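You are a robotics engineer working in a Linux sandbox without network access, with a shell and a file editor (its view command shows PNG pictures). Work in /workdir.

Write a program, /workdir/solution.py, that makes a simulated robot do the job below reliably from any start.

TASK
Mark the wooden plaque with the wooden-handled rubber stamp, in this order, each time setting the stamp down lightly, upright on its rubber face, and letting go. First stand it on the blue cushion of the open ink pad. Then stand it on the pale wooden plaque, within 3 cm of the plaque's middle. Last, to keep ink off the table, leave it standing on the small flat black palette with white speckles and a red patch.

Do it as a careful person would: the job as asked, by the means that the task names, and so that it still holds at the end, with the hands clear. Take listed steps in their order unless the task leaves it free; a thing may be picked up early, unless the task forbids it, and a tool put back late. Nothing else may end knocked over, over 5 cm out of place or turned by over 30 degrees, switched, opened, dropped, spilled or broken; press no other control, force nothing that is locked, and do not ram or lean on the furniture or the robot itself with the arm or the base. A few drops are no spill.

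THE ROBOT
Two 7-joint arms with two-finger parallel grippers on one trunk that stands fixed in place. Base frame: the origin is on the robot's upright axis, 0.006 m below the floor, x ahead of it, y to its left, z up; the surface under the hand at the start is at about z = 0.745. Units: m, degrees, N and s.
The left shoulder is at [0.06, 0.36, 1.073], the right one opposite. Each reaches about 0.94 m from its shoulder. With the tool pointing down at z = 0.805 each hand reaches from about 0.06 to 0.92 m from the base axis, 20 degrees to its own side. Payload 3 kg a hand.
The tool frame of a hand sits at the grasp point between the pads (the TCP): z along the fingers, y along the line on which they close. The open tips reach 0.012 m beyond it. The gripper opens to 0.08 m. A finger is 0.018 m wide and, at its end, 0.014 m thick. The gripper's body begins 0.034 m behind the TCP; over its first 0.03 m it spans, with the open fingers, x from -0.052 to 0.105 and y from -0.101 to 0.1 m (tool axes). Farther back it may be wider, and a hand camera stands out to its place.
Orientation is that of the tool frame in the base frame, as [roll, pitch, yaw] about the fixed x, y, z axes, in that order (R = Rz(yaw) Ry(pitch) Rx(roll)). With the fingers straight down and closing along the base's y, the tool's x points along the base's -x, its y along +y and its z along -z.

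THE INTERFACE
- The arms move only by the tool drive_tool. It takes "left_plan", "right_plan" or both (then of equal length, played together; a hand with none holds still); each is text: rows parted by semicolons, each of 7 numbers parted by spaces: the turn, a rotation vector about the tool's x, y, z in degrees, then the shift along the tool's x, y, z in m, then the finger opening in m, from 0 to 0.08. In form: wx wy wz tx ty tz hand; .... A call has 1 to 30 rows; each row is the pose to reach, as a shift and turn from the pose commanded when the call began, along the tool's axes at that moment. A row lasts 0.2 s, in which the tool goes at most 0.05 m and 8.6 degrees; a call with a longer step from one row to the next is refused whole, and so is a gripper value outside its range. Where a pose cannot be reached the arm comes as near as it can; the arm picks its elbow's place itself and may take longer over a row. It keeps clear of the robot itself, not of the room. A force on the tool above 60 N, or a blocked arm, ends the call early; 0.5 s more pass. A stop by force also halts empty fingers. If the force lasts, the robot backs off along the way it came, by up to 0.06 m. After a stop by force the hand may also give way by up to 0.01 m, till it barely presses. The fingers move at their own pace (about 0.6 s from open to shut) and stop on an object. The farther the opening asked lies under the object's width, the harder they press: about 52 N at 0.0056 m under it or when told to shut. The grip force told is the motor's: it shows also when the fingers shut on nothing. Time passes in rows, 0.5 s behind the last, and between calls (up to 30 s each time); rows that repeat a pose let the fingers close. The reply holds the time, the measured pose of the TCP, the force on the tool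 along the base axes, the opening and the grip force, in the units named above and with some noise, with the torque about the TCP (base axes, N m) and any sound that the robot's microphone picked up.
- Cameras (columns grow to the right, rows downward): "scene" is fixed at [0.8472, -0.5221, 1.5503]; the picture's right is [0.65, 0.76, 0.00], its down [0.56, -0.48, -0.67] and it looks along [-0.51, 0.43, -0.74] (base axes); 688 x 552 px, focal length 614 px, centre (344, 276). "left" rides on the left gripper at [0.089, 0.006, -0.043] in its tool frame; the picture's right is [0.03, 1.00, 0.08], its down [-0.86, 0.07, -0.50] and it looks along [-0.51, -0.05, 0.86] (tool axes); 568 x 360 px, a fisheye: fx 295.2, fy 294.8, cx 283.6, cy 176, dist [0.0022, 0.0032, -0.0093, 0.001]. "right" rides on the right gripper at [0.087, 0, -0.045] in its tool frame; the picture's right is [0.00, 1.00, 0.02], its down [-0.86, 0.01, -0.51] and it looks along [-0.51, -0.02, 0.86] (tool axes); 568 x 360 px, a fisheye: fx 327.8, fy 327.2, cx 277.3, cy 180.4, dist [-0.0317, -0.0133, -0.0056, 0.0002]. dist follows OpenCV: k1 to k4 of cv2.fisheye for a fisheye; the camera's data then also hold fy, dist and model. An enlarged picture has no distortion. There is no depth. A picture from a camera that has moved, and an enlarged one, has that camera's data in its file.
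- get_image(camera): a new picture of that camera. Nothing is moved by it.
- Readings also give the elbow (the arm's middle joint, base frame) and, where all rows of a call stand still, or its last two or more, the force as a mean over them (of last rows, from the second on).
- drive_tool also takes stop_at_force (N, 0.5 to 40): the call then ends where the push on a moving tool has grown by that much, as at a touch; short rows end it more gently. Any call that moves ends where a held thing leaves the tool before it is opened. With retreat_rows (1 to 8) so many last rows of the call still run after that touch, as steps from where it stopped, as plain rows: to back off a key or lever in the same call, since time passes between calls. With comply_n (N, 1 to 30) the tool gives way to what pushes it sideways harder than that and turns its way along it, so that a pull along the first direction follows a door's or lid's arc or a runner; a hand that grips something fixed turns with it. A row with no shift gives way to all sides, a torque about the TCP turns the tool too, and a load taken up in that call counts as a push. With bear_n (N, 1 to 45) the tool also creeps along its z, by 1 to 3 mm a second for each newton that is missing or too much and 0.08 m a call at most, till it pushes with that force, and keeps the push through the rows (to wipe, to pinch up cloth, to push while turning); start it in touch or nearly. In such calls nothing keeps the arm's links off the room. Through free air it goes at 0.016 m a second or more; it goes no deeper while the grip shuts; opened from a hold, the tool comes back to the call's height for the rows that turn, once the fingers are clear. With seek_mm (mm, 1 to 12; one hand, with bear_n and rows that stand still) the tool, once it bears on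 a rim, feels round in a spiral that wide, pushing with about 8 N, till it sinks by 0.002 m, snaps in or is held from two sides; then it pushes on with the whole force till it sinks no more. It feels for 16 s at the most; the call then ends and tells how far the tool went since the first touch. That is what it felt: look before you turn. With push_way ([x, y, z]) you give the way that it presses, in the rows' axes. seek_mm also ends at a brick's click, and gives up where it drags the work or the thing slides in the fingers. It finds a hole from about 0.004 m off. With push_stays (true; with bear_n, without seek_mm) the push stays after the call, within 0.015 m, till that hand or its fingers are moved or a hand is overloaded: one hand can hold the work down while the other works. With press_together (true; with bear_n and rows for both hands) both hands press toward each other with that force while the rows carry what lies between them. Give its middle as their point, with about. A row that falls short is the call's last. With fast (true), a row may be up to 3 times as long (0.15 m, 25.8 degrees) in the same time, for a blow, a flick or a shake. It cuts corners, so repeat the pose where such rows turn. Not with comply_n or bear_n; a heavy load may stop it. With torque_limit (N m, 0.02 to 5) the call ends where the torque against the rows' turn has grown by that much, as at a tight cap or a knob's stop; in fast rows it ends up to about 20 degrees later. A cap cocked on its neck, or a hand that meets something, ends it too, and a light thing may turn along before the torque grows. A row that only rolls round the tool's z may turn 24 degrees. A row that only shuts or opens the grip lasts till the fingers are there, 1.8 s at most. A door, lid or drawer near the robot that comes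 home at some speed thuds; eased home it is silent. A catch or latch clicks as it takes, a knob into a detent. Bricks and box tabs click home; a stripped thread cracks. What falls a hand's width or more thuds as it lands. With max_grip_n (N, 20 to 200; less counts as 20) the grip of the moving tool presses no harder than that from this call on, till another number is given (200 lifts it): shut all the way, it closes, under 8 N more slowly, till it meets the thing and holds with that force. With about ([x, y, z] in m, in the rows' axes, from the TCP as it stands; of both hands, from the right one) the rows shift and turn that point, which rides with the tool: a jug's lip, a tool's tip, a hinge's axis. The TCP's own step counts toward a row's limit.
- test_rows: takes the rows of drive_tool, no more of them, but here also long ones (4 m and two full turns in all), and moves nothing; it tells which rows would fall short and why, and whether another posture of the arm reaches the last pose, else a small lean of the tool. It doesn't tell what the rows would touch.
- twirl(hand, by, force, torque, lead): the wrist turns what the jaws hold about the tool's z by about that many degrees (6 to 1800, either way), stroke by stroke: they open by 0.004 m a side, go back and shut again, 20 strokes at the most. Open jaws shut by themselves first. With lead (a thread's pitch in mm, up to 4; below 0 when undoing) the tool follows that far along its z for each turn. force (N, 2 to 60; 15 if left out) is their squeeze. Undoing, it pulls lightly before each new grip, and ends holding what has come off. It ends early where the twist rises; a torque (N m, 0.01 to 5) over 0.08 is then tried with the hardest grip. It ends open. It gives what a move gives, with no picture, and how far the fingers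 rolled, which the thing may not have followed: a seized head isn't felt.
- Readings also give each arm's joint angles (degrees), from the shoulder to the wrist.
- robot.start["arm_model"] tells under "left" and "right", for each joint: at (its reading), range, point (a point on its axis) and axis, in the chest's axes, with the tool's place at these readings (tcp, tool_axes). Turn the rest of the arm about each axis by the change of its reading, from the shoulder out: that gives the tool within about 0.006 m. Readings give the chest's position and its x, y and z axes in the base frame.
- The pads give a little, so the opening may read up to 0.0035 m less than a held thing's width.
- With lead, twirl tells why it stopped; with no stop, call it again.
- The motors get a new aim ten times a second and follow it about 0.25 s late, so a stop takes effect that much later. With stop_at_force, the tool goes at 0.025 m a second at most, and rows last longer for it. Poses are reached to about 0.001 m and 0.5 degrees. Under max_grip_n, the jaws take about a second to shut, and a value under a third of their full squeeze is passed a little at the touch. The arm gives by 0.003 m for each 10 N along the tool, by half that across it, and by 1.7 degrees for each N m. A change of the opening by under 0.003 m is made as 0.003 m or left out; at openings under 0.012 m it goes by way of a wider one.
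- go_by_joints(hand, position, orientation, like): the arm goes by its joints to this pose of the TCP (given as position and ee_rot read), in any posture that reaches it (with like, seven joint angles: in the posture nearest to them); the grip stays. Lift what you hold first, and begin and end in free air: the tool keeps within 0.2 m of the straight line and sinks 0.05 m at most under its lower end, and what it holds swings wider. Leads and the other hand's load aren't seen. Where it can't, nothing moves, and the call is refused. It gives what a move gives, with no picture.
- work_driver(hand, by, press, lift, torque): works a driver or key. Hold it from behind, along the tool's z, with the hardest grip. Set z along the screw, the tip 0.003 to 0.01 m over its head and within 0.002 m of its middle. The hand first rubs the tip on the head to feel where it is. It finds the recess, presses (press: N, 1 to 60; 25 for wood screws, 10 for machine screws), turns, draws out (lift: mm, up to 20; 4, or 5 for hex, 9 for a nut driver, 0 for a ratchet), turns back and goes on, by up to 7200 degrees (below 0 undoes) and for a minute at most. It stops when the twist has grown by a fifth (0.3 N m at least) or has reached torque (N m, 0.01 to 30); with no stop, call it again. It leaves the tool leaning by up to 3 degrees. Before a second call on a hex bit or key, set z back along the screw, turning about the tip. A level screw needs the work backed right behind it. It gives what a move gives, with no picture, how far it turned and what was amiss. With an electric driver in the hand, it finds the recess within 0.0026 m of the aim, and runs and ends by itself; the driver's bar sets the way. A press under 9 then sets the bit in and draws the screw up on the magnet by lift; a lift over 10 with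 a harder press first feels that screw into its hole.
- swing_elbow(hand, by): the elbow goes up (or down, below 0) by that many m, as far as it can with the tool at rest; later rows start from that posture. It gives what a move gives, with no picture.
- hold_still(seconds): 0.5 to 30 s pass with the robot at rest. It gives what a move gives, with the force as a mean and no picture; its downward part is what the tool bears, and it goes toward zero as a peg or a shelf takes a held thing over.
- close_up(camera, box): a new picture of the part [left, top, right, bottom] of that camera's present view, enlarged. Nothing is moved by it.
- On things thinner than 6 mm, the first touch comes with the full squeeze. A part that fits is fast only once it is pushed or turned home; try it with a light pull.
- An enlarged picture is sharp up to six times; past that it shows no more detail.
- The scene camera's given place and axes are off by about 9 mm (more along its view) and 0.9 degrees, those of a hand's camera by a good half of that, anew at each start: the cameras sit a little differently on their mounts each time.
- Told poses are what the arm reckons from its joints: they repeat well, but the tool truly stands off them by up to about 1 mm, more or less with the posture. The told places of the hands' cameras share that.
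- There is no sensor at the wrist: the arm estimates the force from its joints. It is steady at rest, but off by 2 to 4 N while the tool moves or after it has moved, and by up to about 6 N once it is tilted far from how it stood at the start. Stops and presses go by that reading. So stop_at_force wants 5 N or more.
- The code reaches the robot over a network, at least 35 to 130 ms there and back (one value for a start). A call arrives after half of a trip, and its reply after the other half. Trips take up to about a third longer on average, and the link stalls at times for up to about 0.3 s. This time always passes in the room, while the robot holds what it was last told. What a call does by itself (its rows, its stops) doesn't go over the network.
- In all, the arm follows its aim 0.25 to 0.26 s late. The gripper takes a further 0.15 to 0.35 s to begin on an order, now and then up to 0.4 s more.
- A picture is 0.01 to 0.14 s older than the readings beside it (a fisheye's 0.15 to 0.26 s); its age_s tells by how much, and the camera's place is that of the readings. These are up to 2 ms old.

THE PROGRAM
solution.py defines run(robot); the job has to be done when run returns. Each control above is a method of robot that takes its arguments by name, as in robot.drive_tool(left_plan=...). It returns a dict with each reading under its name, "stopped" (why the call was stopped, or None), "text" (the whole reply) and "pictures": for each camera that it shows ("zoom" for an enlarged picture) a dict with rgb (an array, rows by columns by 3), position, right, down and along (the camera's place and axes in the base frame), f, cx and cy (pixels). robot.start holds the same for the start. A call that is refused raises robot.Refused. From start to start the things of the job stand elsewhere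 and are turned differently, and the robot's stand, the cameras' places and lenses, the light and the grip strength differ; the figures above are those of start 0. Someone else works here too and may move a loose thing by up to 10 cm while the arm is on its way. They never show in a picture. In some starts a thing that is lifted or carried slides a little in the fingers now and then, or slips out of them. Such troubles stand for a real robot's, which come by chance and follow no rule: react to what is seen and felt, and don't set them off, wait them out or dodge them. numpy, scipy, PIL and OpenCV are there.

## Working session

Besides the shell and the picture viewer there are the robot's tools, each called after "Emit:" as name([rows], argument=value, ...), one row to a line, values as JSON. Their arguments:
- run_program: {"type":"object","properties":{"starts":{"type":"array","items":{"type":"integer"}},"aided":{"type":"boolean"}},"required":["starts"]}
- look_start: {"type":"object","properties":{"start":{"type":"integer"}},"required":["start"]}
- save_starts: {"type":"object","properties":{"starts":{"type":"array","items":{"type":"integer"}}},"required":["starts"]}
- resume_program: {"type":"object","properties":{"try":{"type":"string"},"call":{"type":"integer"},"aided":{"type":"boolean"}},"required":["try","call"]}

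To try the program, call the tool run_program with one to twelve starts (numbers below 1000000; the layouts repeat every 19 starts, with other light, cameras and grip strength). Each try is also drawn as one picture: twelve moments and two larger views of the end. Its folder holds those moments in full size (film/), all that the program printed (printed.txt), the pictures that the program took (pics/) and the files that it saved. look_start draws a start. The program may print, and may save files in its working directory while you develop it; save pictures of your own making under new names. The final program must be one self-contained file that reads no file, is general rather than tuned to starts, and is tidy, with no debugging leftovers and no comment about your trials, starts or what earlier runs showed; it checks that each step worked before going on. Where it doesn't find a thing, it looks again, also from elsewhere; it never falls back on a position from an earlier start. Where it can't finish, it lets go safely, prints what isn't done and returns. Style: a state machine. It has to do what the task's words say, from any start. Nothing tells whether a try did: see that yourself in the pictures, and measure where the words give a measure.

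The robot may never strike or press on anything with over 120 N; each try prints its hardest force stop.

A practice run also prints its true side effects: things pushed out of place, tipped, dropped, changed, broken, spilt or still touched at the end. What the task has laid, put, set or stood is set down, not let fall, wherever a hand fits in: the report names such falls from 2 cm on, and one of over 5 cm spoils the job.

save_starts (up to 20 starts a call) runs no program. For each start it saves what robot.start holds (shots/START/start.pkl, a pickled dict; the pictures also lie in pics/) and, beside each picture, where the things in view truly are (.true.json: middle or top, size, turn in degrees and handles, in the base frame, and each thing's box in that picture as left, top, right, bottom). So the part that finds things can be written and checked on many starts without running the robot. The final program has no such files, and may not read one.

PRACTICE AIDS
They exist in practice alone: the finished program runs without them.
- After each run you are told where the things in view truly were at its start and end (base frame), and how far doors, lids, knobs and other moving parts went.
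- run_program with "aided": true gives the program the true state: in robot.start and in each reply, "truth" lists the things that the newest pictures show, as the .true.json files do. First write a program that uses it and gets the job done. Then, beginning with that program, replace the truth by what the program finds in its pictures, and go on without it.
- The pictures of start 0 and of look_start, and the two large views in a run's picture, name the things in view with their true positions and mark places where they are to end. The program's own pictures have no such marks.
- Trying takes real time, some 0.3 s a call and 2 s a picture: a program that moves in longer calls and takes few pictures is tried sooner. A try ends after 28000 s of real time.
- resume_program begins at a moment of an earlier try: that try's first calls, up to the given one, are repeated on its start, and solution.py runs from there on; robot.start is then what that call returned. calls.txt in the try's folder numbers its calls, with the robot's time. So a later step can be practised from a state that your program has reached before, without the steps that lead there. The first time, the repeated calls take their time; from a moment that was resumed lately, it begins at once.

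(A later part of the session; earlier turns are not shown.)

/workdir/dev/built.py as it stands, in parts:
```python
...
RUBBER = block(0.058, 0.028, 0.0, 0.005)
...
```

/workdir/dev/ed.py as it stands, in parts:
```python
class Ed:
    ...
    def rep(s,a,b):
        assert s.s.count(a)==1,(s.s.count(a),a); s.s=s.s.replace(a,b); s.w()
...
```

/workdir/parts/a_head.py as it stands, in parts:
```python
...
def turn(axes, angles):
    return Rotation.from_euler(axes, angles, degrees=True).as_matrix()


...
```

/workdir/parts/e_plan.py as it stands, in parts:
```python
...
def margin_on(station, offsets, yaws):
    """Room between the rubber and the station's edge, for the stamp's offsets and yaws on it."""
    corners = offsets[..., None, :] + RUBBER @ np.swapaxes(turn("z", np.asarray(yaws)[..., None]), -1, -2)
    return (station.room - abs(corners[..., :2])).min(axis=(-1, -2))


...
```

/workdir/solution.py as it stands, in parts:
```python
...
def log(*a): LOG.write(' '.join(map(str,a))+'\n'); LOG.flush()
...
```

```bash
cd /workdir && cat parts/f_job.py; cat dev/build.sh; cat dev/tracing.txt
```

```text
# ---------------------------------------------------------------- the job

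MOST_TRANSFERS = 14


class Unfinished(Exception):
    """The job cannot be carried on."""


class State(Enum):
    SURVEY = auto()
    PLAN = auto()
    APPROACH = auto()
    GRASP = auto()
    CARRY = auto()
    LINE_UP = auto()
    SET_DOWN = auto()
    CHECK = auto()
    PUT_BACK = auto()
    SEEK_STAMP = auto()
    DONE = auto()


class Job:
    """The state machine: each state is a method that checks its step and returns the next state."""

    def __init__(self, robot):
        self.robot = robot
        self.arms = [Arm(robot, name) for name in HANDS]
        self.camera_fixes = {}
        self.table_colours = {}
        self.table_z = ROUGH_TABLE_Z
        self.planner = None
        self.places = {}
        self.stations_done = 0
        self.transfers = 0
        self.misses = 0
        self.hover_view = None
        self.grasp_aim = None
        self.landing = None
        self.held = None

    @property
    def station(self):
        return STATIONS[self.stations_done]

    def run(self):
        state = State.SURVEY
        try:
            while state is not State.DONE:
                state = getattr(self, state.name.lower())()
        except (Unfinished, self.robot.Refused) as reason:
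            missing = ", then the ".join(station.name for station in STATIONS[self.stations_done:])
            print(f"Not done: standing the stamp on the {missing} ({reason}).")
        with suppress(self.robot.Refused):
            if self.arm.holds_knob:
                self.return_stamp()
            self.let_go()
            self.arm.park()

    # ---- states

    def survey(self):
        views = []
        for shift in SURVEY_SHIFTS:
            views += self.sweep(shift)
            calibration = calibrate(views)
            if calibration is not None:
                break
        else:
            raise Unfinished("the table top cannot be made out")
        self.camera_fixes, self.table_z = calibration
        for name in HANDS:
            self.table_colours[name] = table_colour([view for view in views if view.camera == name], self.table_z)
        for shape in (*STATIONS, STAMP):
            if not self.spot(shape, views):
                self.seek(shape)
        self.planner = Planner(self.prepared(views), self.table_z)
        return State.PLAN

    def plan(self):
        self.transfers += 1
        if self.transfers > MOST_TRANSFERS:
            raise Unfinished("too many attempts have failed")
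        if self.choose_transfer():
            return State.APPROACH
        for arm in self.arms:
            arm.park(reset_posture=True)
        if self.choose_transfer():
            return State.APPROACH
        if self.stations_done > 0 and not self.stands_on(STATIONS[self.stations_done - 1]):
            self.stations_done -= 1
            return State.PLAN
        raise Unfinished(f"no arm can take the stamp to the {self.station.name}")

    def approach(self):
        self.use(self.arm)
        if self.arm.move([raised(self.grasp_aim, HOVER)]) is not Outcome.ARRIVED:
            self.arm.park(reset_posture=True)
            return State.PLAN
        self.hover_view = self.look()
        return State.GRASP if self.track_stamp([self.hover_view], 0.02) else State.SEEK_STAMP

    def grasp(self):
        aim = self.planner.grasp_aim(self.places[STAMP], *self.grasp_aim[3:])
        if self.places[STAMP].lean > STANDING_LEAN:
            self.arm.grip(0.055)
        self.arm.move([raised(aim, 0.06), aim], step=0.005, touch=10)
        arrived = np.linalg.norm(self.arm.aim[:3] - aim[:3]) < 0.007
        if not arrived or not self.track_stamp([self.hover_view, self.look()], 0.006):
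            return State.SEEK_STAMP
        self.arm.grip(SHUT)
        if not self.arm.holds_knob:
            return State.SEEK_STAMP
        self.grasp_aim = self.arm.aim
        held = self.arm.pose.inverse() @ self.places[STAMP]
        self.held = Pose(held.position - held.place(KNOB) * (0, 1, 0), held.axes)
        self.misses = 0
        return State.CARRY

    def carry(self):
        outcome = self.arm.move(self.planner.route(self.arm.aim, self.landing), step=0.025)
        if not self.arm.holds_knob:
            return State.SEEK_STAMP
        return State.LINE_UP if outcome is Outcome.ARRIVED else State.PUT_BACK

    def line_up(self):
        """See where the station is now and how the stamp sits in the fingers."""
        view = self.look()
        self.track_held(view)
        if not self.spot_past_stamp(view):
            return State.PUT_BACK
        options = self.planner.landings(self.arm, self.held, self.station, self.places[self.station], self.arm.aim[3])
        options.sort(key=lambda option: option[0] + abs(option[1][3] - self.arm.aim[3]) / 15)
        for _, landing in options[:30]:
            if self.arm.can_follow([*self.planner.route(self.arm.aim, landing), landing, raised(landing, HOVER)]):
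                self.landing = landing
                if np.linalg.norm(landing[:2] - self.arm.aim[:2]) < 0.025:
                    return State.SET_DOWN
                return self.try_again(State.CARRY)
        return State.PUT_BACK

    def set_down(self):
        outcome = self.lower_to(self.landing, overtravel=0.008 + 0.002 * self.misses)
        if not self.arm.holds_knob:
            return State.SEEK_STAMP
        if outcome is not Outcome.TOUCHED:
            return self.try_again(State.CARRY)
        self.places[STAMP] = standing(self.arm.pose @ self.held, self.table_z + self.station.extent[2])
        self.let_go()
        return State.CHECK

    def check(self):
        view = self.look()
        if self.track_stamp([view], 0.015):
            view.ignore([self.places[STAMP].place(body) for body in FALLEN_STAMP.bodies])
            self.spot(self.station, [view], near=self.places[self.station].position)
        else:
            self.seek(STAMP, near=self.places[STAMP].position)
        if self.stands_on(self.station):
            print(f"The stamp stands on the {self.station.name}.")
            self.stations_done += 1
        return State.DONE if self.stations_done == len(STATIONS) else State.PLAN

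    def put_back(self):
        """The station is out of sight or reach: free the hand and look for it anew."""
        self.return_stamp()
        self.let_go()
        left_at = self.arm.pose.position
        self.seek(self.station, near=self.places[self.station].position)
        self.seek(STAMP, near=left_at)
        return State.PLAN

    def seek_stamp(self):
        """The stamp has slipped out, or is not where it was seen."""
        self.let_go()
        self.seek(STAMP, near=self.arm.pose.position)
        return State.PLAN

    # ---- moving

    def use(self, arm):
        """Work with this arm, with the other one out of its way."""
        for other in self.arms:
            if other is not arm:
                other.park()
        self.arm, arm.parked = arm, False

    def try_again(self, state):
        self.misses += 1
        return state if self.misses <= 5 else State.PUT_BACK

    def choose_transfer(self):
        options = self.planner.transfers(self.arms, self.places[STAMP], self.station, self.places[self.station])
        for arm, grasp, landing in islice(options, 60):
            if arm is not self.arm:
                self.arm.park()
            way = [raised(grasp, HOVER), grasp, *self.planner.route(grasp, landing), landing, raised(landing, HOVER)]
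            if arm.can_follow(way):
                self.arm, self.grasp_aim, self.landing = arm, grasp, landing
                return True
        return False

    def lower_to(self, aim, overtravel):
        """Lower the held stamp, the last part slowly, until it touches."""
        if self.arm.move([raised(aim, max(self.arm.aim[2] - aim[2], 0.025))], step=0.01) is not Outcome.ARRIVED:
            return Outcome.BLOCKED
        self.arm.move([raised(aim, 0.007)], step=0.002, touch=7)
        return self.feel_down_to(aim[2] - overtravel) if self.arm.holds_knob else Outcome.DROPPED

    def feel_down_to(self, z):
        drop = self.arm.aim[2] - z
        return self.arm.move([raised(self.arm.aim, -drop)], step=max(0.0006, drop / 27), touch=5)

    def return_stamp(self):
        """Lower the held stamp to where it was taken from, or else to what is under it."""
        self.arm.move(self.planner.route(self.arm.aim, self.grasp_aim), step=0.025)
        if self.arm.holds_knob and self.lower_to(self.grasp_aim, overtravel=0.008) is Outcome.BLOCKED:
            self.feel_down_to(self.table_z + 2 * FINGERTIP_ROOM)

    def let_go(self):
        if self.arm.asked_opening == SHUT:
            self.arm.grip(0.06)
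        self.arm.rise_to(self.table_z + KNOB[2] + HOVER)
        if self.arm.asked_opening != OPEN:
            self.arm.grip(OPEN)

    # ---- looking

    def look(self):
        view = View(self.arm.name, self.robot.get_image(camera=self.arm.name)["pictures"][self.arm.name])
        view.correct(self.camera_fixes.get(view.camera, np.zeros(6)))
        view.ignore([self.arm.pose.place(body) for body in finger_bodies(self.arm.opening)])
        return view

    def prepared(self, views):
        cushion = [self.places[PAD].place(PAD.bodies[0] * (1.05, 1.1, 1))] if PAD in self.places else []
        for view in views:
            view.colours = colour_maps(view.rgb, self.table_colours[view.camera], view.silhouette(cushion))
        return views

    def sweep(self, shift):
        """Views of the whole table from both hands."""
        views = []
        for arm in self.arms:
            arm.park()
            self.use(arm)
            for aim in (SURVEY + shift) * (1, arm.side, 1, arm.side, 1):
                arm.move([aim])
                views.append(self.look())
            arm.park()
            views.append(self.look())
        return views

    def circle(self, place):
        """Views of one place from three sides."""
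        self.use(min(self.arms, key=lambda arm: np.linalg.norm(place - arm.shoulder) - 0.15 * (arm is self.arm)))
        away = place[:2] - self.arm.shoulder[:2]
        over = self.arm.shoulder[:2] + unit(away) * np.clip(np.linalg.norm(away), 0.35, 0.76)
        views = []
        for twist in (0, -50, 50):
            self.arm.move([make_aim((*over, self.table_z + 0.2), bearing(away) + twist, 0)])
            views.append(self.look())
        return views

    def spot(self, shape, views, near=None):
        """Note where the views show a thing; tells whether they do."""
        area = WORK_AREA if near is None else area_around(near, 0.21)
        if shape is STAMP:
            pose = find_stamp(self.prepared(views), self.table_z, area)
        else:
            pose = find_slab(self.prepared(views), shape, self.table_z, area, self.places.get(PAD))
        if pose is not None:
            self.places[shape] = self.settled(pose) if shape is STAMP else pose
        return pose is not None

    def seek(self, shape, near=None):
        """Look for a thing round a place, then over the whole table from other viewpoints."""
        if near is not None and self.spot(shape, self.circle(near), near):
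            return
        if not any(self.spot(shape, self.sweep(shift)) for shift in SURVEY_SHIFTS[::-1]):
            raise Unfinished(f"the {shape.name} cannot be found")

    def spot_past_stamp(self, view):
        """Find the station under the held stamp, turning the hand to see behind it if need be."""
        above, views = self.arm.aim, []
        for twist in (0, -45, 45):
            if twist:
                self.arm.move([above + (0, 0, 0.003, twist, 0)])
                view = self.look()
            view.ignore([(self.arm.pose @ self.held).place(body) for body in FALLEN_STAMP.bodies])
            views.append(view)
            if self.spot(self.station, views, near=self.places[self.station].position):
                return True
        return False

    def track_stamp(self, views, tolerance):
        """Refine the place of the resting stamp; tells whether the last view shows it where expected."""
        expected = self.places[STAMP]
        pose, support, _ = fit_stamp(self.prepared(views), [expected], SLIDING)
        seen = support > 0.65 and stamp_overlaps(views[-1:], [pose])[0] > 0.48
        if seen and np.linalg.norm(pose.place(KNOB) - expected.place(KNOB)) < tolerance:
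            self.places[STAMP] = pose
            return True
        return False

    def track_held(self, view):
        """Follow a slide of the stamp in the fingers. Its twist shows well, a swing only when large."""
        expected = self.arm.pose @ self.held
        across, closing, along = *self.arm.pose.axes.T[:2], expected.axes[:, 2]
        still, widest = np.zeros(3), 32 + abs(self.arm.aim[4] - self.grasp_aim[4])
        guesses = [expected.moved(still, np.radians(swing * closing + twist * along), KNOB)
                   for swing in np.arange(-widest, widest + 1, 4) for twist in (-16, -8, 0, 8, 16)]
        freedoms = np.block([[still, 0.3 * across], [still, closing], [still, along], [0.2 * along, still]])
        pose, support, overlap = fit_stamp(self.prepared([view]), guesses, freedoms)
        if support < 0.6 or overlap < 0.5:
            return
        if np.linalg.norm(pose.position[:2] - expected.position[:2]) < 0.012:
            pose = expected.moved(still, np.radians(wrap(pose.yaw - expected.yaw, 180)) * along, KNOB)
        self.held = self.arm.pose.inverse() @ pose

    def margin(self, station, stamp):
        on_it = self.places[station].inverse() @ stamp
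        return margin_on(station, on_it.position, on_it.yaw)

    def settled(self, stamp):
        """A stamp seen nearly upright stands exactly so, on the table or on a station."""
        tops = [station.extent[2] for station in STATIONS if self.margin(station, stamp) > -0.015]
        support = self.table_z + max(tops, default=0)
        return standing(stamp, support) if stamp.lean < 8 and abs(stamp.position[2] - support) < 0.008 else stamp

    def stands_on(self, station):
        stamp = self.places[STAMP]
        off_middle = np.linalg.norm(stamp.position[:2] - self.places[station].position[:2])
        return stamp.lean < 8 and off_middle < 0.025 and self.margin(station, stamp) > -0.002


def run(robot):
    Job(robot).run()
cd /workdir
if [ "$1" = final ]; then cat parts/*.py | grep -v '#DEV' > solution.py; else cat parts/*.py dev/tracing.txt "$@" > solution.py; fi
python -m py_compile solution.py && rm -rf __pycache__; wc -l solution.py

# ======== dev tracing
import pickle, time, traceback
np.set_printoptions(suppress=True, linewidth=200, precision=3)
LOG=open('log.txt','w'); PICS=[]; TRUTH={}
def log(*a): LOG.write(' '.join(map(str,a))+'\n'); LOG.flush()
def _tr(r):
    for t in r.get('truth') or []: TRUTH[t['name']+('_top' if 'top' in t else '')]=t
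def _p(p): return None if p is None else '%s yaw %.0f lean %.0f'%(p.position.round(3),p.yaw,p.lean)
def _wrap(cls,name,after):
    f=getattr(cls,name)
    def g(self,*a,**k):
        DBG.clear() if name=='spot' else 0
        r=f(self,*a,**k); after(self,r,*a,**k); return r
    setattr(cls,name,g)
for _s in State:
    if _s is not State.DONE: _wrap(Job,_s.name.lower(),lambda s,r,_s=_s:log('STATE',_s.name,'->',r.name,s.arm.name,'t',LAST.get('clock'),*(['grasp',s.grasp_aim,'land',s.landing] if _s is State.PLAN else ['land',s.landing] if _s is State.LINE_UP else ['op',s.arm.opening] if _s is State.GRASP else ['z',round(s.table_z,4)] if _s is State.SURVEY else [])))
_wrap(Arm,'move',lambda s,r,aims,**k:log('  move',s.name,r.name,aims[-1],'err',((s.aim-aims[-1])*[1e3,1e3,1e3,1,1]).round(1),'op',s.opening,'F',LAST[s.name+'_force'],k,'q',LAST[s.name+'_joint angles'],[l for l in LAST['text'].split('\n') if not l.startswith(('left_','right_','chest','clock')) and 'joints allow' not in l and 'as was asked' not in l] or ''))
_wrap(Job,'spot',lambda s,r,shape,views,near=None:log('  SPOT',shape.name,r,len(views),_p(s.places.get(shape)),' '.join('%.2f/%.2f'%x[2:4] for x in sorted(DBG,key=lambda x:-x[2]-x[3])[:3])))
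_wrap(Job,'track_stamp',lambda s,r,views,tol:log('  TRACK',r,_p(FIT[0]),'%.2f/%.2f'%(stamp_overlaps(views[-1:],[FIT[0]])[0],FIT[1])))
_wrap(Job,'track_held',lambda s,r,v:log('  HELD',_p(FIT[0]),'%.2f/%.2f'%(FIT[2],FIT[1]),'used',_p(s.arm.pose@s.held)))
_wrap(Job,'stands_on',lambda s,r,st:log('  STANDS',st.name,r,'off %.1f margin %.1f'%(1e3*np.linalg.norm(s.places[STAMP].position[:2]-s.places[st].position[:2]),1e3*s.margin(st,s.places[STAMP]))))
_wrap(Job,'look',lambda s,v:(PICS.append(dict(cam=v.camera,pic={k:x for k,x in v.picture.items() if k!='rgb'},sum=int(v.picture['rgb'].sum()),T=dict(TRUTH),tool=(s.arm.pose.position,s.arm.pose.axes),op=s.arm.opening)),log('  pic',len(PICS)-1,*([TRUTH['rubber stamp'][k] for k in('centre','yaw','tilt')] if 'rubber stamp' in TRUTH else []))))
FIT=[None,0,0]; _fs=fit_stamp; LAST={}
def fit_stamp(*a): FIT[:]=_fs(*a); return tuple(FIT)
class Proxy:
    def __init__(s,r): s.r=r; s.start=r.start; s.Refused=r.Refused
    def __getattr__(s,n):
        def f(**k):
            try: r=getattr(s.r,n)(**k)
            except s.Refused as e: log('  REFUSED',n,e); raise
            _tr(r)
            if 'left_position' in r: LAST.update(r)
            if n=='test_rows' and 'short' in r['text']: log('  test',r['text'][:130])
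            if n=='go_by_joints': log('  BYJOINTS',k['hand'],r[k['hand']+'_joint angles'],r['stopped'])
            return r
        return f
def prepare(job): pass
def run(robot):
    job=Job(Proxy(robot))
    try: prepare(job); job.run()
    except Exception: log(traceback.format_exc()); raise
    finally:
        log('END done',job.stations_done,'transfers',job.transfers,'t',LAST.get('clock'))
        pickle.dump(dict(pics=PICS,fix=job.camera_fixes,z=job.table_z,tc=job.table_colours),open('log.pkl','wb'))
```

```bash
cd /workdir && cat dev/ed.py; python - <<'E'
import sys; sys.path.insert(0,'dev')
from ed import Ed
e=Ed('e_plan.py')
e.rep('''    corners = offsets[..., None, :] + RUBBER @ np.swapaxes(turn("z", np.asarray(yaws)[..., None]), -1, -2)
''','''    turns = turn("z", np.reshape(yaws, (-1, 1))).reshape(*np.shape(yaws), 3, 3)
    corners = offsets[..., None, :] + RUBBER @ np.swapaxes(turns, -1, -2)
''')
E
grep -n "turns" parts/e_plan.py; sh dev/build.sh; ls runs | tail -5
```

```text
class Ed:
    def __init__(s,f): s.f='/workdir/parts/'+f; s.s=open(s.f).read()
    def rep(s,a,b):
        assert s.s.count(a)==1,(s.s.count(a),a); s.s=s.s.replace(a,b); s.w()
    def sec(s,a,b,new):
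        i=s.s.index(a); j=s.s.index(b,i+1) if b else len(s.s); s.s=s.s[:i]+new+s.s[j:]; s.w()
    def w(s): open(s.f,'w').write(s.s)
13:    turns = turn("z", np.reshape(yaws, (-1, 1))).reshape(*np.shape(yaws), 3, 3)
14:    corners = offsets[..., None, :] + RUBBER @ np.swapaxes(turns, -1, -2)
1195 solution.py
007_start24
007_start31
007_start47
007_start6
008_start9
```

Emit:
run_program(starts=[0,5,12], aided=true)

```text
start 0: the program ran to its end; ended at 150 s after 72 calls; force stops 0; side effects: none; picture: runs/009_start0/film.png
truly, at the start (base frame, m): rubber stamp middle [0.565, 0.014, 0.784], turned -72.0 degrees; ink pad top [0.417, 0.238, 0.759], turned 45.0 degrees; wooden plaque middle [0.43, -0.385, 0.753], turned -81.0 degrees; black paint palette middle [0.661, -0.019, 0.75], turned -148.0 degrees; embosser lever middle [0.786, 0.277, 0.888], turned to -65.0 degrees (shut -65.0, open 0.0); foiled card token middle [0.655, 0.162, 0.747], turned -104.0 degrees; paint pot middle [0.635, -0.161, 0.765], turned -110.0 degrees; foiled card token middle [0.763, 0.137, 0.747], turned -134.0 degrees; paint brush middle [0.666, -0.278, 0.751], turned -16.0 degrees; water jar middle [0.754, -0.192, 0.788], turned -115.0 degrees; ink pad middle [0.391, 0.264, 0.754], turned 45.0 degrees; yellow bowl middle [0.661, -0.398, 0.765], turned -151.0 degrees; varnish pot middle [0.923, 0.143, 0.768], turned -116.0 degrees; bottle cap middle [0.74, -0.473, 0.919], turned -127.0 degrees; bead jar middle [0.779, -0.363, 0.793], turned -92.0 degrees; water bottle middle [0.74, -0.473, 0.834], turned -127.0 degrees
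truly, at the end (base frame, m): rubber stamp middle [0.661, -0.021, 0.794], turned 127.0 degrees; ink pad top [0.417, 0.238, 0.76], turned 45.0 degrees; wooden plaque middle [0.43, -0.385, 0.753], turned -81.0 degrees; black paint palette middle [0.662, -0.019, 0.75], turned -148.0 degrees; ink pad middle [0.391, 0.264, 0.754], turned 45.0 degrees; index card middle [0.614, -0.538, 0.746], its own corners [[0.574, -0.476, 0.746], [0.577, -0.603, 0.746], [0.653, -0.601, 0.746], [0.65, -0.474, 0.746]], 100% lying open
truly, parts that move: embosser lever turns from -65 (shut) to 0 (open) degrees: -65 at the start, -65 to -65 on the way, -65 at the end; desk fan vanes turns from 0 (shut) to 180 (open) degrees: 0 at the start, 0 to 0 on the way, 0 at the end; desk fan speed dial turns from 0 (shut) to 120 (open) degrees: 0 at the start, 0 to 0 on the way, 0 at the end; glue gun trigger slides from 0 (shut) to 12 (open) mm: -0 at the start, -0 to -0 on the way, -0 at the end
The stamp stands on the ink pad.
The stamp stands on the plaque.
The stamp stands on the palette.

start 5: the program ran to its end; ended at 152 s after 72 calls; force stops 0; side effects: none; picture: runs/009_start5/film.png
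truly, at the start (base frame, m): rubber stamp middle [0.618, -0.05, 0.774], turned -101.0 degrees; ink pad top [0.609, 0.294, 0.749], turned -97.0 degrees; wooden plaque middle [0.572, -0.342, 0.743], turned 57.0 degrees; black paint palette middle [0.689, -0.089, 0.74], turned 149.0 degrees; embosser lever middle [0.895, 0.213, 0.878], turned to -65.0 degrees (shut -65.0, open 0.0); ink pad middle [0.645, 0.29, 0.743], turned -97.0 degrees; foiled card token middle [0.72, 0.114, 0.737], turned -153.0 degrees; foiled card token middle [0.794, 0.086, 0.737], turned -80.0 degrees; yellow bowl middle [0.681, -0.428, 0.754], turned -107.0 degrees; paint pot middle [0.767, -0.212, 0.755], turned -132.0 degrees; paint brush middle [0.769, -0.284, 0.74], turned -11.0 degrees; varnish pot middle [0.987, 0.047, 0.757], turned -50.0 degrees
truly, at the end (base frame, m): rubber stamp middle [0.689, -0.09, 0.783], turned -122.0 degrees; ink pad top [0.609, 0.294, 0.749], turned -97.0 degrees; wooden plaque middle [0.572, -0.342, 0.743], turned 57.0 degrees; black paint palette middle [0.689, -0.089, 0.74], turned 149.0 degrees
truly, parts that move: embosser lever turns from -65 (shut) to 0 (open) degrees: -65 at the start, -65 to -65 on the way, -65 at the end; desk fan speed dial turns from 0 (shut) to 120 (open) degrees: 0 at the start, 0 to 0 on the way, 0 at the end; desk fan vanes turns from 0 (shut) to 180 (open) degrees: 0 at the start, 0 to 0 on the way, 0 at the end; kitchen scale tare button slides from 0 (shut) to 2 (open) mm: -0 at the start, -0 to -0 on the way, -0 at the end
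The stamp stands on the ink pad.
The stamp stands on the plaque.
The stamp stands on the palette.

start 12: the program ran to its end; ended at 151 s after 73 calls; force stops 0; side effects: none; picture: runs/009_start12/film.png
truly, at the start (base frame, m): rubber stamp middle [0.616, -0.093, 0.771], turned -86.0 degrees; ink pad top [0.659, 0.343, 0.746], turned 95.0 degrees; wooden plaque middle [0.551, -0.332, 0.74], turned -83.0 degrees; black paint palette middle [0.773, 0.014, 0.737], turned 80.0 degrees; ink pad middle [0.623, 0.34, 0.74], turned 95.0 degrees; foiled card token middle [0.703, 0.2, 0.734], turned -50.0 degrees; embosser lever middle [0.862, 0.329, 0.875], turned to -65.0 degrees (shut -65.0, open 0.0); paint pot middle [0.733, -0.201, 0.752], turned -32.0 degrees; foiled card token middle [0.883, 0.261, 0.734], turned -106.0 degrees; yellow bowl middle [0.79, -0.348, 0.753], turned -110.0 degrees; bottle cap middle [0.888, -0.447, 0.906], turned -48.0 degrees; index card middle [0.743, -0.496, 0.733], its own corners [[0.7, -0.436, 0.733], [0.711, -0.563, 0.733], [0.787, -0.556, 0.733], [0.776, -0.429, 0.733]], 100% lying open; water bottle middle [0.888, -0.447, 0.821], turned -48.0 degrees; varnish pot middle [0.973, 0.203, 0.755], turned -117.0 degrees; paint brush middle [0.856, -0.231, 0.738], turned 13.0 degrees; bead jar middle [0.904, -0.288, 0.78], turned -55.0 degrees
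truly, at the end (base frame, m): rubber stamp middle [0.773, 0.014, 0.781], turned -28.0 degrees; ink pad top [0.659, 0.343, 0.746], turned 95.0 degrees; wooden plaque middle [0.551, -0.332, 0.74], turned -83.0 degrees; black paint palette middle [0.773, 0.014, 0.737], turned 80.0 degrees
truly, parts that move: embosser lever turns from -65 (shut) to 0 (open) degrees: -65 at the start, -65 to -65 on the way, -65 at the end; desk fan speed dial turns from 0 (shut) to 120 (open) degrees: 0 at the start, 0 to 0 on the way, 0 at the end; kitchen scale tare button slides from 0 (shut) to 2 (open) mm: -0 at the start, -0 to -0 on the way, -0 at the end; desk fan vanes turns from 0 (shut) to 180 (open) degrees: 0 at the start, 0 to 0 on the way, 0 at the end
The stamp stands on the ink pad.
The stamp stands on the plaque.
The stamp stands on the palette.
```

```bash
cd /workdir && cut -c1-230 runs/009_start5/log.txt
```

```text
  move left ARRIVED [0.36 0.37 1.12 0.   0.  ] err [ 0.   0.5 -0.4  0.  -0. ] op 0.08 F [0.7, 0.2, 0.6] {} q [4.0, -48.2, -4.8, 152.9, -3.7, 75.3, 1.7] 
  move right ARRIVED [  0.33  -0.5    1.08 -27.     0.  ] err [ 0.2  0.1 -0.5 -0.1 -0.1] op 0.08 F [0.6, -1.4, -0.1] {} q [-14.3, -47.1, -11.7, 157.6, -9.2, 69.2, 8.2] 
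  move left ARRIVED [  0.46   0.22   0.99 -50.     0.  ] err [ 0.5 -0.4  0.1 -0.1 -0.3] op 0.08 F [-0.6, 1.1, 1.5] {} q [22.9, -14.6, -3.6, 147.6, -1.3, 47.2, -29.7] 
  pic 0 [0.618, -0.05, 0.774] -101.0 0
  move left ARRIVED [ 0.42  0.1   1.    0.   10.  ] err [-0.4 -0.3  0.3  0.2  0.3] op 0.08 F [1.6, 2.9, 1.5] {} q [20.4, -16.5, 17.3, 149.8, -2.1, 37.7, 39.1] 
  pic 1 [0.618, -0.05, 0.774] -101.0 0
  move left ARRIVED [  0.55   0.06   1.    -5.   -22.  ] err [-0.1  0.4 -0.6  0.  -0.1] op 0.08 F [0.8, 1.2, -0.3] {} q [17.8, 20.9, 12.3, 99.2, 4.8, 80.6, 23.4] 
  pic 2 [0.618, -0.05, 0.774] -101.0 0
  move left ARRIVED [ 0.48 -0.02  0.97 40.    0.  ] err [ 0.4 -0.4  1.2 -0.1 -0.3] op 0.08 F [0.3, 2.3, 0.6] {} q [30.6, 10.1, 11.8, 121.5, -2.3, 48.4, 83.7] 
  pic 3 [0.618, -0.05, 0.774] -101.0 0
  move left ARRIVED [0.36 0.37 1.12 0.   0.  ] err [-1.5 -0.2  1.4 -0.1  0.3] op 0.08 F [-0.9, 1.0, 1.2] {} q [22.1, -51.5, -18.7, 152.5, -15.3, 77.7, 13.4] 
  pic 4 [0.618, -0.05, 0.774] -101.0 0
  move right ARRIVED [ 0.46 -0.22  0.99 50.    0.  ] err [-0.1 -0.1  0.7  0.1  0.2] op 0.08 F [-0.4, 0.3, -0.2] {} q [21.8, -14.9, -2.6, 148.0, -0.8, 46.7, -30.2] 
  pic 5 [0.618, -0.05, 0.774] -101.0 0
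  move right ARRIVED [ 0.42 -0.1   1.   -0.   10.  ] err [-0.8  0.3  0.4 -0.1 -0. ] op 0.08 F [0.1, -0.2, 0.0] {} q [19.3, -16.5, 18.4, 149.6, -1.6, 38.2, 38.6] 
  pic 6 [0.618, -0.05, 0.774] -101.0 0
  move right ARRIVED [  0.55  -0.06   1.     5.   -22.  ] err [ 0.2  0.2  0.   0.  -0. ] op 0.08 F [0.3, 1.2, -1.4] {} q [16.9, 21.0, 13.4, 99.1, 4.4, 80.6, 23.7] 
  pic 7 [0.618, -0.05, 0.774] -101.0 0
  move right ARRIVED [  0.48   0.02   0.97 -40.     0.  ] err [ 0.1 -0.3  0.2  0.1 -0.1] op 0.08 F [-0.8, -0.2, -0.1] {} q [29.7, 10.2, 12.7, 121.6, -2.8, 48.4, 83.9] 
  pic 8 [0.618, -0.05, 0.774] -101.0 0
  move right ARRIVED [  0.33  -0.5    1.08 -27.     0.  ] err [ 0.   1.  -0.5 -0.1  0.1] op 0.08 F [-0.1, 1.1, -1.0] {} q [5.6, -52.7, -28.4, 156.8, -23.2, 73.5, 21.4] 
  pic 9 [0.618, -0.05, 0.774] -101.0 0
  SPOT ink pad True 10 [0.609 0.295 0.733] yaw 83 lean 0 0.92/1.00
  SPOT plaque True 10 [ 0.572 -0.342  0.733] yaw 57 lean 0 0.87/0.99
  SPOT palette True 10 [ 0.688 -0.089  0.733] yaw 59 lean 0 0.70/0.77 0.64/0.65 0.75/0.41
  SPOT stamp True 10 [ 0.616 -0.049  0.733] yaw -101 lean 0 0.76/0.89 0.55/0.55 0.57/0.46
STATE SURVEY -> PLAN right t 35.4 z 0.7331
STATE PLAN -> APPROACH left t 35.4 grasp [  0.616  -0.049   0.782 -26.342   0.   ] land [  0.609   0.295   0.796 -22.176  -0.   ]
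  move left ARRIVED [  0.616  -0.049   0.892 -26.342   0.   ] err [ 0.5  0.3 -1.5  0.1 -0.1] op 0.08 F [0.3, 0.2, 0.2] {} q [43.0, 36.7, -8.0, 93.0, 6.4, 50.8, 6.3] 
  pic 10 [0.618, -0.05, 0.774] -101.0 0
  TRACK True [ 0.618 -0.048  0.733] yaw -100 lean 0 0.79/0.94
STATE APPROACH -> GRASP left t 51.4
  move left ARRIVED [  0.618  -0.048   0.782 -26.342   0.   ] err [ 0.5  0.5  0.5  0.1 -0.1] op 0.08 F [-0.3, 2.1, 1.6] {'step': 0.005, 'touch': 10} q [41.6, 47.9, -6.3, 91.1, 7.3, 41.4, 5.7] 
  pic 11 [0.618, -0.05, 0.774] -101.0 0
  TRACK True [ 0.617 -0.048  0.733] yaw -99 lean 0 0.75/0.94
STATE GRASP -> CARRY left t 60.6 op 0.0273
  move left ARRIVED [  0.609   0.295   0.827 -22.176   0.   ] err [ 0.7  0.1 -0.8 -0.2 -0.2] op 0.0273 F [0.7, 0.3, 0.7] {'step': 0.025} q [19.0, 24.8, -11.6, 126.0, 10.0, 30.2, -22.6] 
STATE CARRY -> LINE_UP left t 64.8
  pic 12 [0.61, 0.294, 0.817] -97.0 0
  HELD [0.61  0.296 0.775] yaw -96 lean 1 0.80/0.98 used [0.608 0.295 0.777] yaw -96 lean 1
  SPOT ink pad True 1 [0.608 0.295 0.733] yaw 83 lean 0 0.57/1.00
STATE LINE_UP -> SET_DOWN left t 64.8 land [  0.609   0.295   0.796 -23.266  -0.   ]
  move left ARRIVED [  0.609   0.295   0.826 -23.266  -0.   ] err [ 0.8 -0.   0.7  0.1 -0.1] op 0.0273 F [0.7, 1.2, 0.3] {'step': 0.01} q [19.1, 24.7, -11.6, 126.2, 9.5, 30.0, -23.0] 
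  move left ARRIVED [  0.609   0.295   0.803 -23.266  -0.   ] err [-0.4 -0.4 -0.3  0.1  0.3] op 0.0273 F [0.5, 2.7, 2.7] {'step': 0.002, 'touch': 7} q [19.6, 27.8, -11.7, 126.0, 12.5, 26.9, -25.2] 
  move left TOUCHED [  0.608   0.294   0.788 -23.2     0.3  ] err [-0.2  0.3  8.1  0.   0. ] op 0.0273 F [-0.1, 2.1, 3.7] {'step': 0.0006, 'touch': 5} q [19.3, 28.7, -11.4, 125.8, 12.7, 26.2, -25.4] 
  move left ARRIVED [  0.608   0.294   0.904 -23.2     0.3  ] err [-0.4 -0.2 -0.5  0.   0. ] op 0.0603 F [-0.9, 0.5, 0.5] {'step': 0.02} q [21.8, 14.9, -14.9, 126.9, 6.3, 38.6, -20.8] 
STATE SET_DOWN -> CHECK left t 78.3
  pic 13 [0.608, 0.294, 0.788] -98.0 0
  TRACK True [0.608 0.295 0.747] yaw -97 lean 0 0.89/0.97
  SPOT ink pad True 1 [0.608 0.294 0.733] yaw 83 lean 0 0.38/1.00
  STANDS ink pad True off 1.0 margin 14.3
STATE CHECK -> PLAN left t 78.3
  move left ARRIVED [0.36 0.37 1.12 0.   0.  ] err [ 0.4  0.8  0.9 -0.  -0. ] op 0.08 F [0.7, -0.1, 1.0] {} q [12.7, -49.1, -11.8, 152.6, -9.2, 76.1, 7.1] 
STATE PLAN -> APPROACH right t 82.2 grasp [ 0.611  0.299  0.797 50.095 21.   ] land [ 0.576 -0.34   0.799 18.545 21.   ]
  move right ARRIVED [ 0.611  0.299  0.907 50.095 21.   ] err [-0.5 -0.4  0.4  0.  -0. ] op 0.08 F [-1.2, 0.1, -0.9] {} q [47.3, 61.7, 5.2, 52.6, -5.7, 44.9, 2.1] 
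  pic 14 [0.608, 0.294, 0.788] -98.0 0
  TRACK True [0.608 0.295 0.747] yaw -98 lean 0 0.86/0.95
STATE APPROACH -> GRASP right t 88.2
  move right ARRIVED [ 0.611  0.299  0.797 50.095 21.   ] err [ 0.2 -0.4 -0.2  0.   0.1] op 0.08 F [-1.6, 0.2, -1.3] {'step': 0.005, 'touch': 10} q [47.8, 75.4, 4.8, 43.8, -6.0, 39.9, 1.9] 
  pic 15 [0.608, 0.294, 0.788] -98.0 0
  TRACK True [0.608 0.295 0.747] yaw -98 lean 0 0.77/0.94
STATE GRASP -> CARRY right t 97.5 op 0.0264
  move right ARRIVED [ 0.576 -0.34   0.827 18.545 21.   ] err [-1.2  0.   3.5 -0.1  0. ] op 0.0264 F [-0.8, -1.2, -1.6] {'step': 0.025} q [-20.7, 20.7, 19.3, 145.6, -7.6, -4.9, -14.4] 
STATE CARRY -> LINE_UP right t 104.0
  pic 16 [0.57, -0.343, 0.822] -130.0 1
  HELD [ 0.571 -0.342  0.78 ] yaw -129 lean 1 0.68/0.88 used [ 0.571 -0.342  0.781] yaw -129 lean 1
  SPOT plaque True 1 [ 0.574 -0.341  0.733] yaw 57 lean 0 0.70/1.00 0.26/0.48
STATE LINE_UP -> SET_DOWN right t 104.0 land [ 0.578 -0.34   0.799 18.154 21.1  ]
  move right ARRIVED [ 0.578 -0.34   0.831 18.154 21.1  ] err [ 0.1  0.3 -0.2  0.  -0. ] op 0.0264 F [-0.8, 0.5, -1.8] {'step': 0.01} q [-22.9, 21.4, 21.3, 144.9, -7.7, -4.5, -14.7] 
  move right ARRIVED [ 0.578 -0.34   0.806 18.154 21.1  ] err [ 0.3  0.1 -0.3  0.2 -0.1] op 0.0264 F [-0.8, -0.7, -1.8] {'step': 0.002, 'touch': 7} q [-16.6, 25.2, 15.2, 143.8, -7.5, -8.0, -14.6] 
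  move right TOUCHED [ 0.578 -0.34   0.791 18.4   21.   ] err [-0.4  0.6  7.9 -0.1  0.4] op 0.0261 F [0.6, 1.0, 0.0] {'step': 0.0006, 'touch': 5} q [-16.9, 26.6, 15.3, 143.6, -7.6, -9.4, -14.8] 
  move right ARRIVED [ 0.578 -0.339  0.904 18.3   21.4  ] err [ 0.3 -0.9 -0.2  0.   0. ] op 0.0603 F [-1.2, -0.7, -1.0] {'step': 0.02} q [-43.1, 10.1, 43.6, 146.8, 0.4, 5.6, -20.0] 
STATE SET_DOWN -> CHECK right t 117.5
  pic 17 [0.573, -0.341, 0.79] -129.0 0
  TRACK True [ 0.574 -0.34   0.749] yaw -130 lean 0 0.79/0.99
  SPOT plaque True 1 [ 0.573 -0.341  0.733] yaw 57 lean 0 0.42/1.00
  STANDS plaque True off 1.0 margin 24.4
STATE CHECK -> PLAN right t 117.5
STATE PLAN -> APPROACH right t 117.5 grasp [ 0.574 -0.34   0.798 12.202  0.   ] land [ 0.688 -0.089  0.792 20.982 -0.   ]
  move right ARRIVED [ 0.574 -0.34   0.908 12.202  0.   ] err [ 0.   0.3  0.5  0.1 -0.3] op 0.08 F [-0.5, -0.5, -0.2] {} q [-33.0, 10.8, 34.9, 133.9, -10.1, 37.9, -2.8] 
  pic 18 [0.573, -0.341, 0.79] -129.0 0
  TRACK True [ 0.574 -0.341  0.749] yaw -130 lean 0 0.83/0.97
STATE APPROACH -> GRASP right t 120.0
  move right ARRIVED [ 0.574 -0.341  0.798 12.202  0.   ] err [-0.   0.2 -0.3  0.1 -0.3] op 0.08 F [-0.8, 0.4, -0.3] {'step': 0.005, 'touch': 10} q [-24.7, 26.7, 23.9, 132.4, -25.4, 25.3, 7.9] 
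  pic 19 [0.573, -0.341, 0.79] -129.0 0
  TRACK True [ 0.573 -0.341  0.749] yaw -130 lean 0 0.74/0.95
STATE GRASP -> CARRY right t 129.2 op 0.0264
  move right ARRIVED [ 0.688 -0.089  0.827 20.982  0.   ] err [ 1.2  0.5 -1.6 -0.1 -0. ] op 0.0264 F [-0.4, 0.1, -1.1] {'step': 0.025} q [0.9, 45.8, 26.5, 93.3, -26.5, 47.2, 17.8] 
STATE CARRY -> LINE_UP right t 133.0
  pic 20 [0.688, -0.09, 0.818] -120.0 1
  HELD [ 0.692 -0.09   0.773] yaw -120 lean 3 0.77/0.90 used [ 0.688 -0.09   0.777] yaw -120 lean 1
  SPOT palette True 1 [ 0.689 -0.089  0.733] yaw 58 lean 0 0.59/0.84 0.42/0.40
STATE LINE_UP -> SET_DOWN right t 133.0 land [ 0.69  -0.088  0.791 19.469  0.2  ]
  move right ARRIVED [ 0.69  -0.088  0.826 19.469  0.2  ] err [-0.6 -0.2  0.7  0.1 -0.2] op 0.0264 F [-0.6, 0.7, -1.8] {'step': 0.01} q [0.4, 45.8, 26.8, 93.5, -25.5, 46.9, 18.2] 
  move right ARRIVED [ 0.69  -0.088  0.798 19.469  0.2  ] err [ 0.7 -0.4 -0.5 -0.3 -0. ] op 0.0264 F [-0.2, -0.4, 0.0] {'step': 0.002, 'touch': 7} q [0.8, 49.1, 26.2, 92.4, -28.6, 45.0, 20.5] 
  move right TOUCHED [ 0.691 -0.089  0.783 19.2    0.2  ] err [0.5 0.5 7.5 0.  0.1] op 0.0264 F [-1.5, 0.4, -0.4] {'step': 0.0006, 'touch': 5} q [1.0, 50.0, 25.9, 92.1, -28.7, 44.4, 20.4] 
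  move right ARRIVED [ 0.691 -0.088  0.904 19.2    0.3  ] err [-0.4  0.1 -0.1  0.   0. ] op 0.0603 F [-0.1, 0.1, -1.2] {'step': 0.02} q [-1.7, 38.5, 30.0, 93.8, -22.8, 53.5, 17.3] 
STATE SET_DOWN -> CHECK right t 147.3
  pic 21 [0.689, -0.09, 0.783] -122.0 0
  TRACK True [ 0.689 -0.089  0.743] yaw -123 lean 0 0.73/0.94
  SPOT palette True 1 [ 0.688 -0.09   0.733] yaw 59 lean 0 0.38/0.99 0.34/0.38
  STANDS palette True off 1.3 margin 17.8
STATE CHECK -> DONE right t 147.3
  move right ARRIVED [  0.33  -0.5    1.08 -27.     0.  ] err [ 0.2 -0.6  0.4  0.1 -0.1] op 0.08 F [-1.1, 0.3, 0.1] {} q [-34.7, -46.4, 6.4, 157.5, 5.1, 68.9, -5.3] 
END done 3 transfers 3 t 152.1
```

View /workdir/runs/009_start5/film.png

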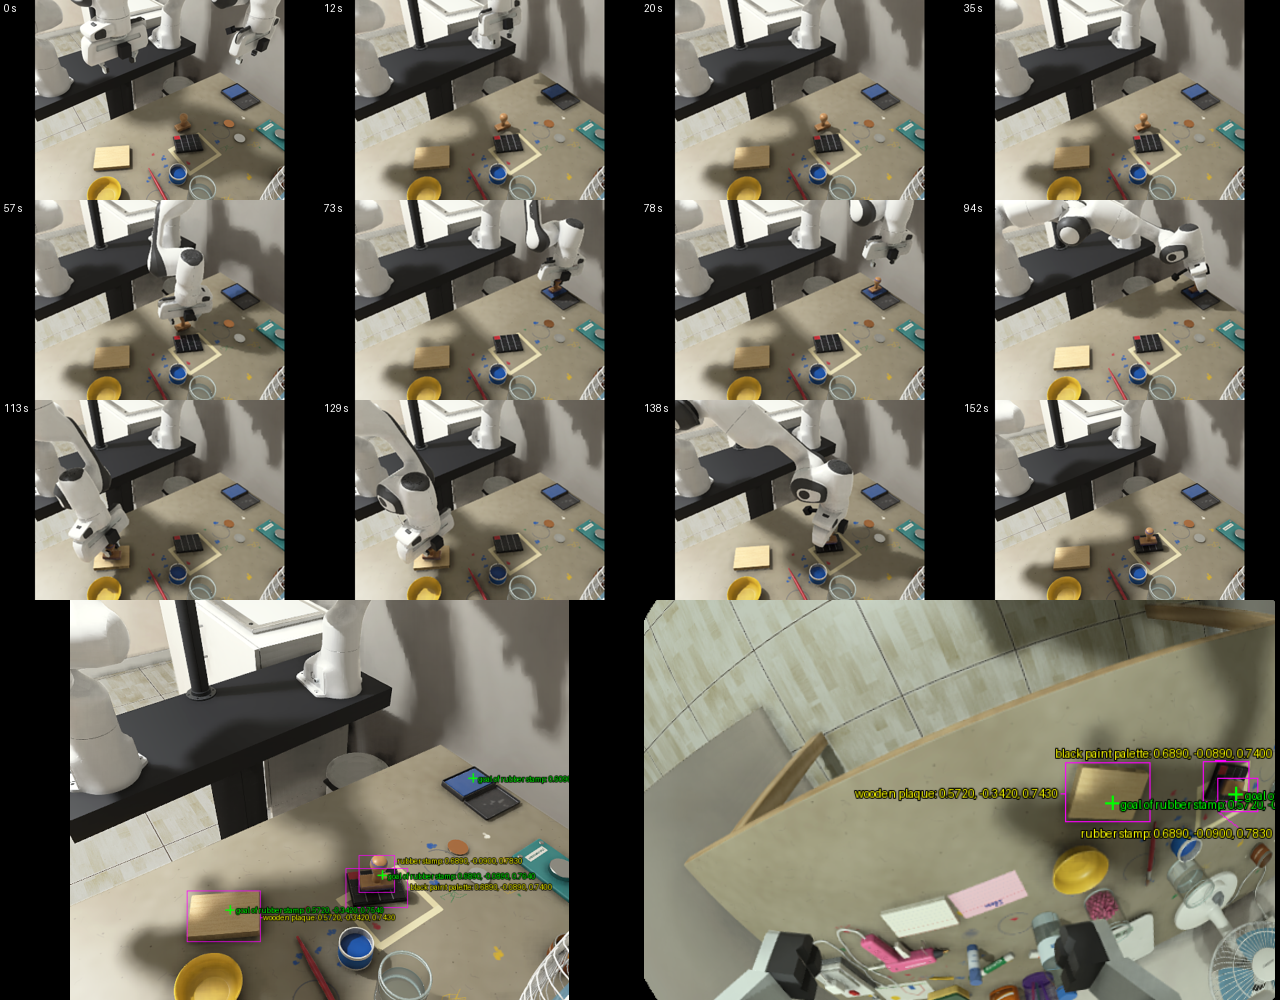

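```bash
cd /workdir && cat > dev/brief.sh <<'E'
# usage: brief.sh run-prefix
for d in /workdir/runs/$1*; do echo "== $(basename $d): $(tail -1 $d/log.txt)"; 
grep -E "False|REFUSED|BYJOINTS|BLOCKED|DROPPED|  test|PUT_BACK|SEEK_STAMP|Traceback|Error" $d/log.txt | cut -c1-${2:-170} | head -${3:-12}
grep -E "STANDS" $d/log.txt | sed 's/  STANDS //; s/ink pad/pad/' | tr '\n' ';'; echo; done
E
sh dev/brief.sh 009
```

```text
== 009_start0: END done 3 transfers 3 t 149.9
pad True off 0.6 margin 14.5;plaque True off 1.1 margin 18.9;palette True off 1.5 margin 16.3;
== 009_start12: END done 3 transfers 3 t 151.4
pad True off 1.0 margin 14.5;plaque True off 14.4 margin 15.0;palette True off 0.6 margin 14.9;
== 009_start5: END done 3 transfers 3 t 152.1
pad True off 1.0 margin 14.3;plaque True off 1.0 margin 24.4;palette True off 1.3 margin 17.8;
```

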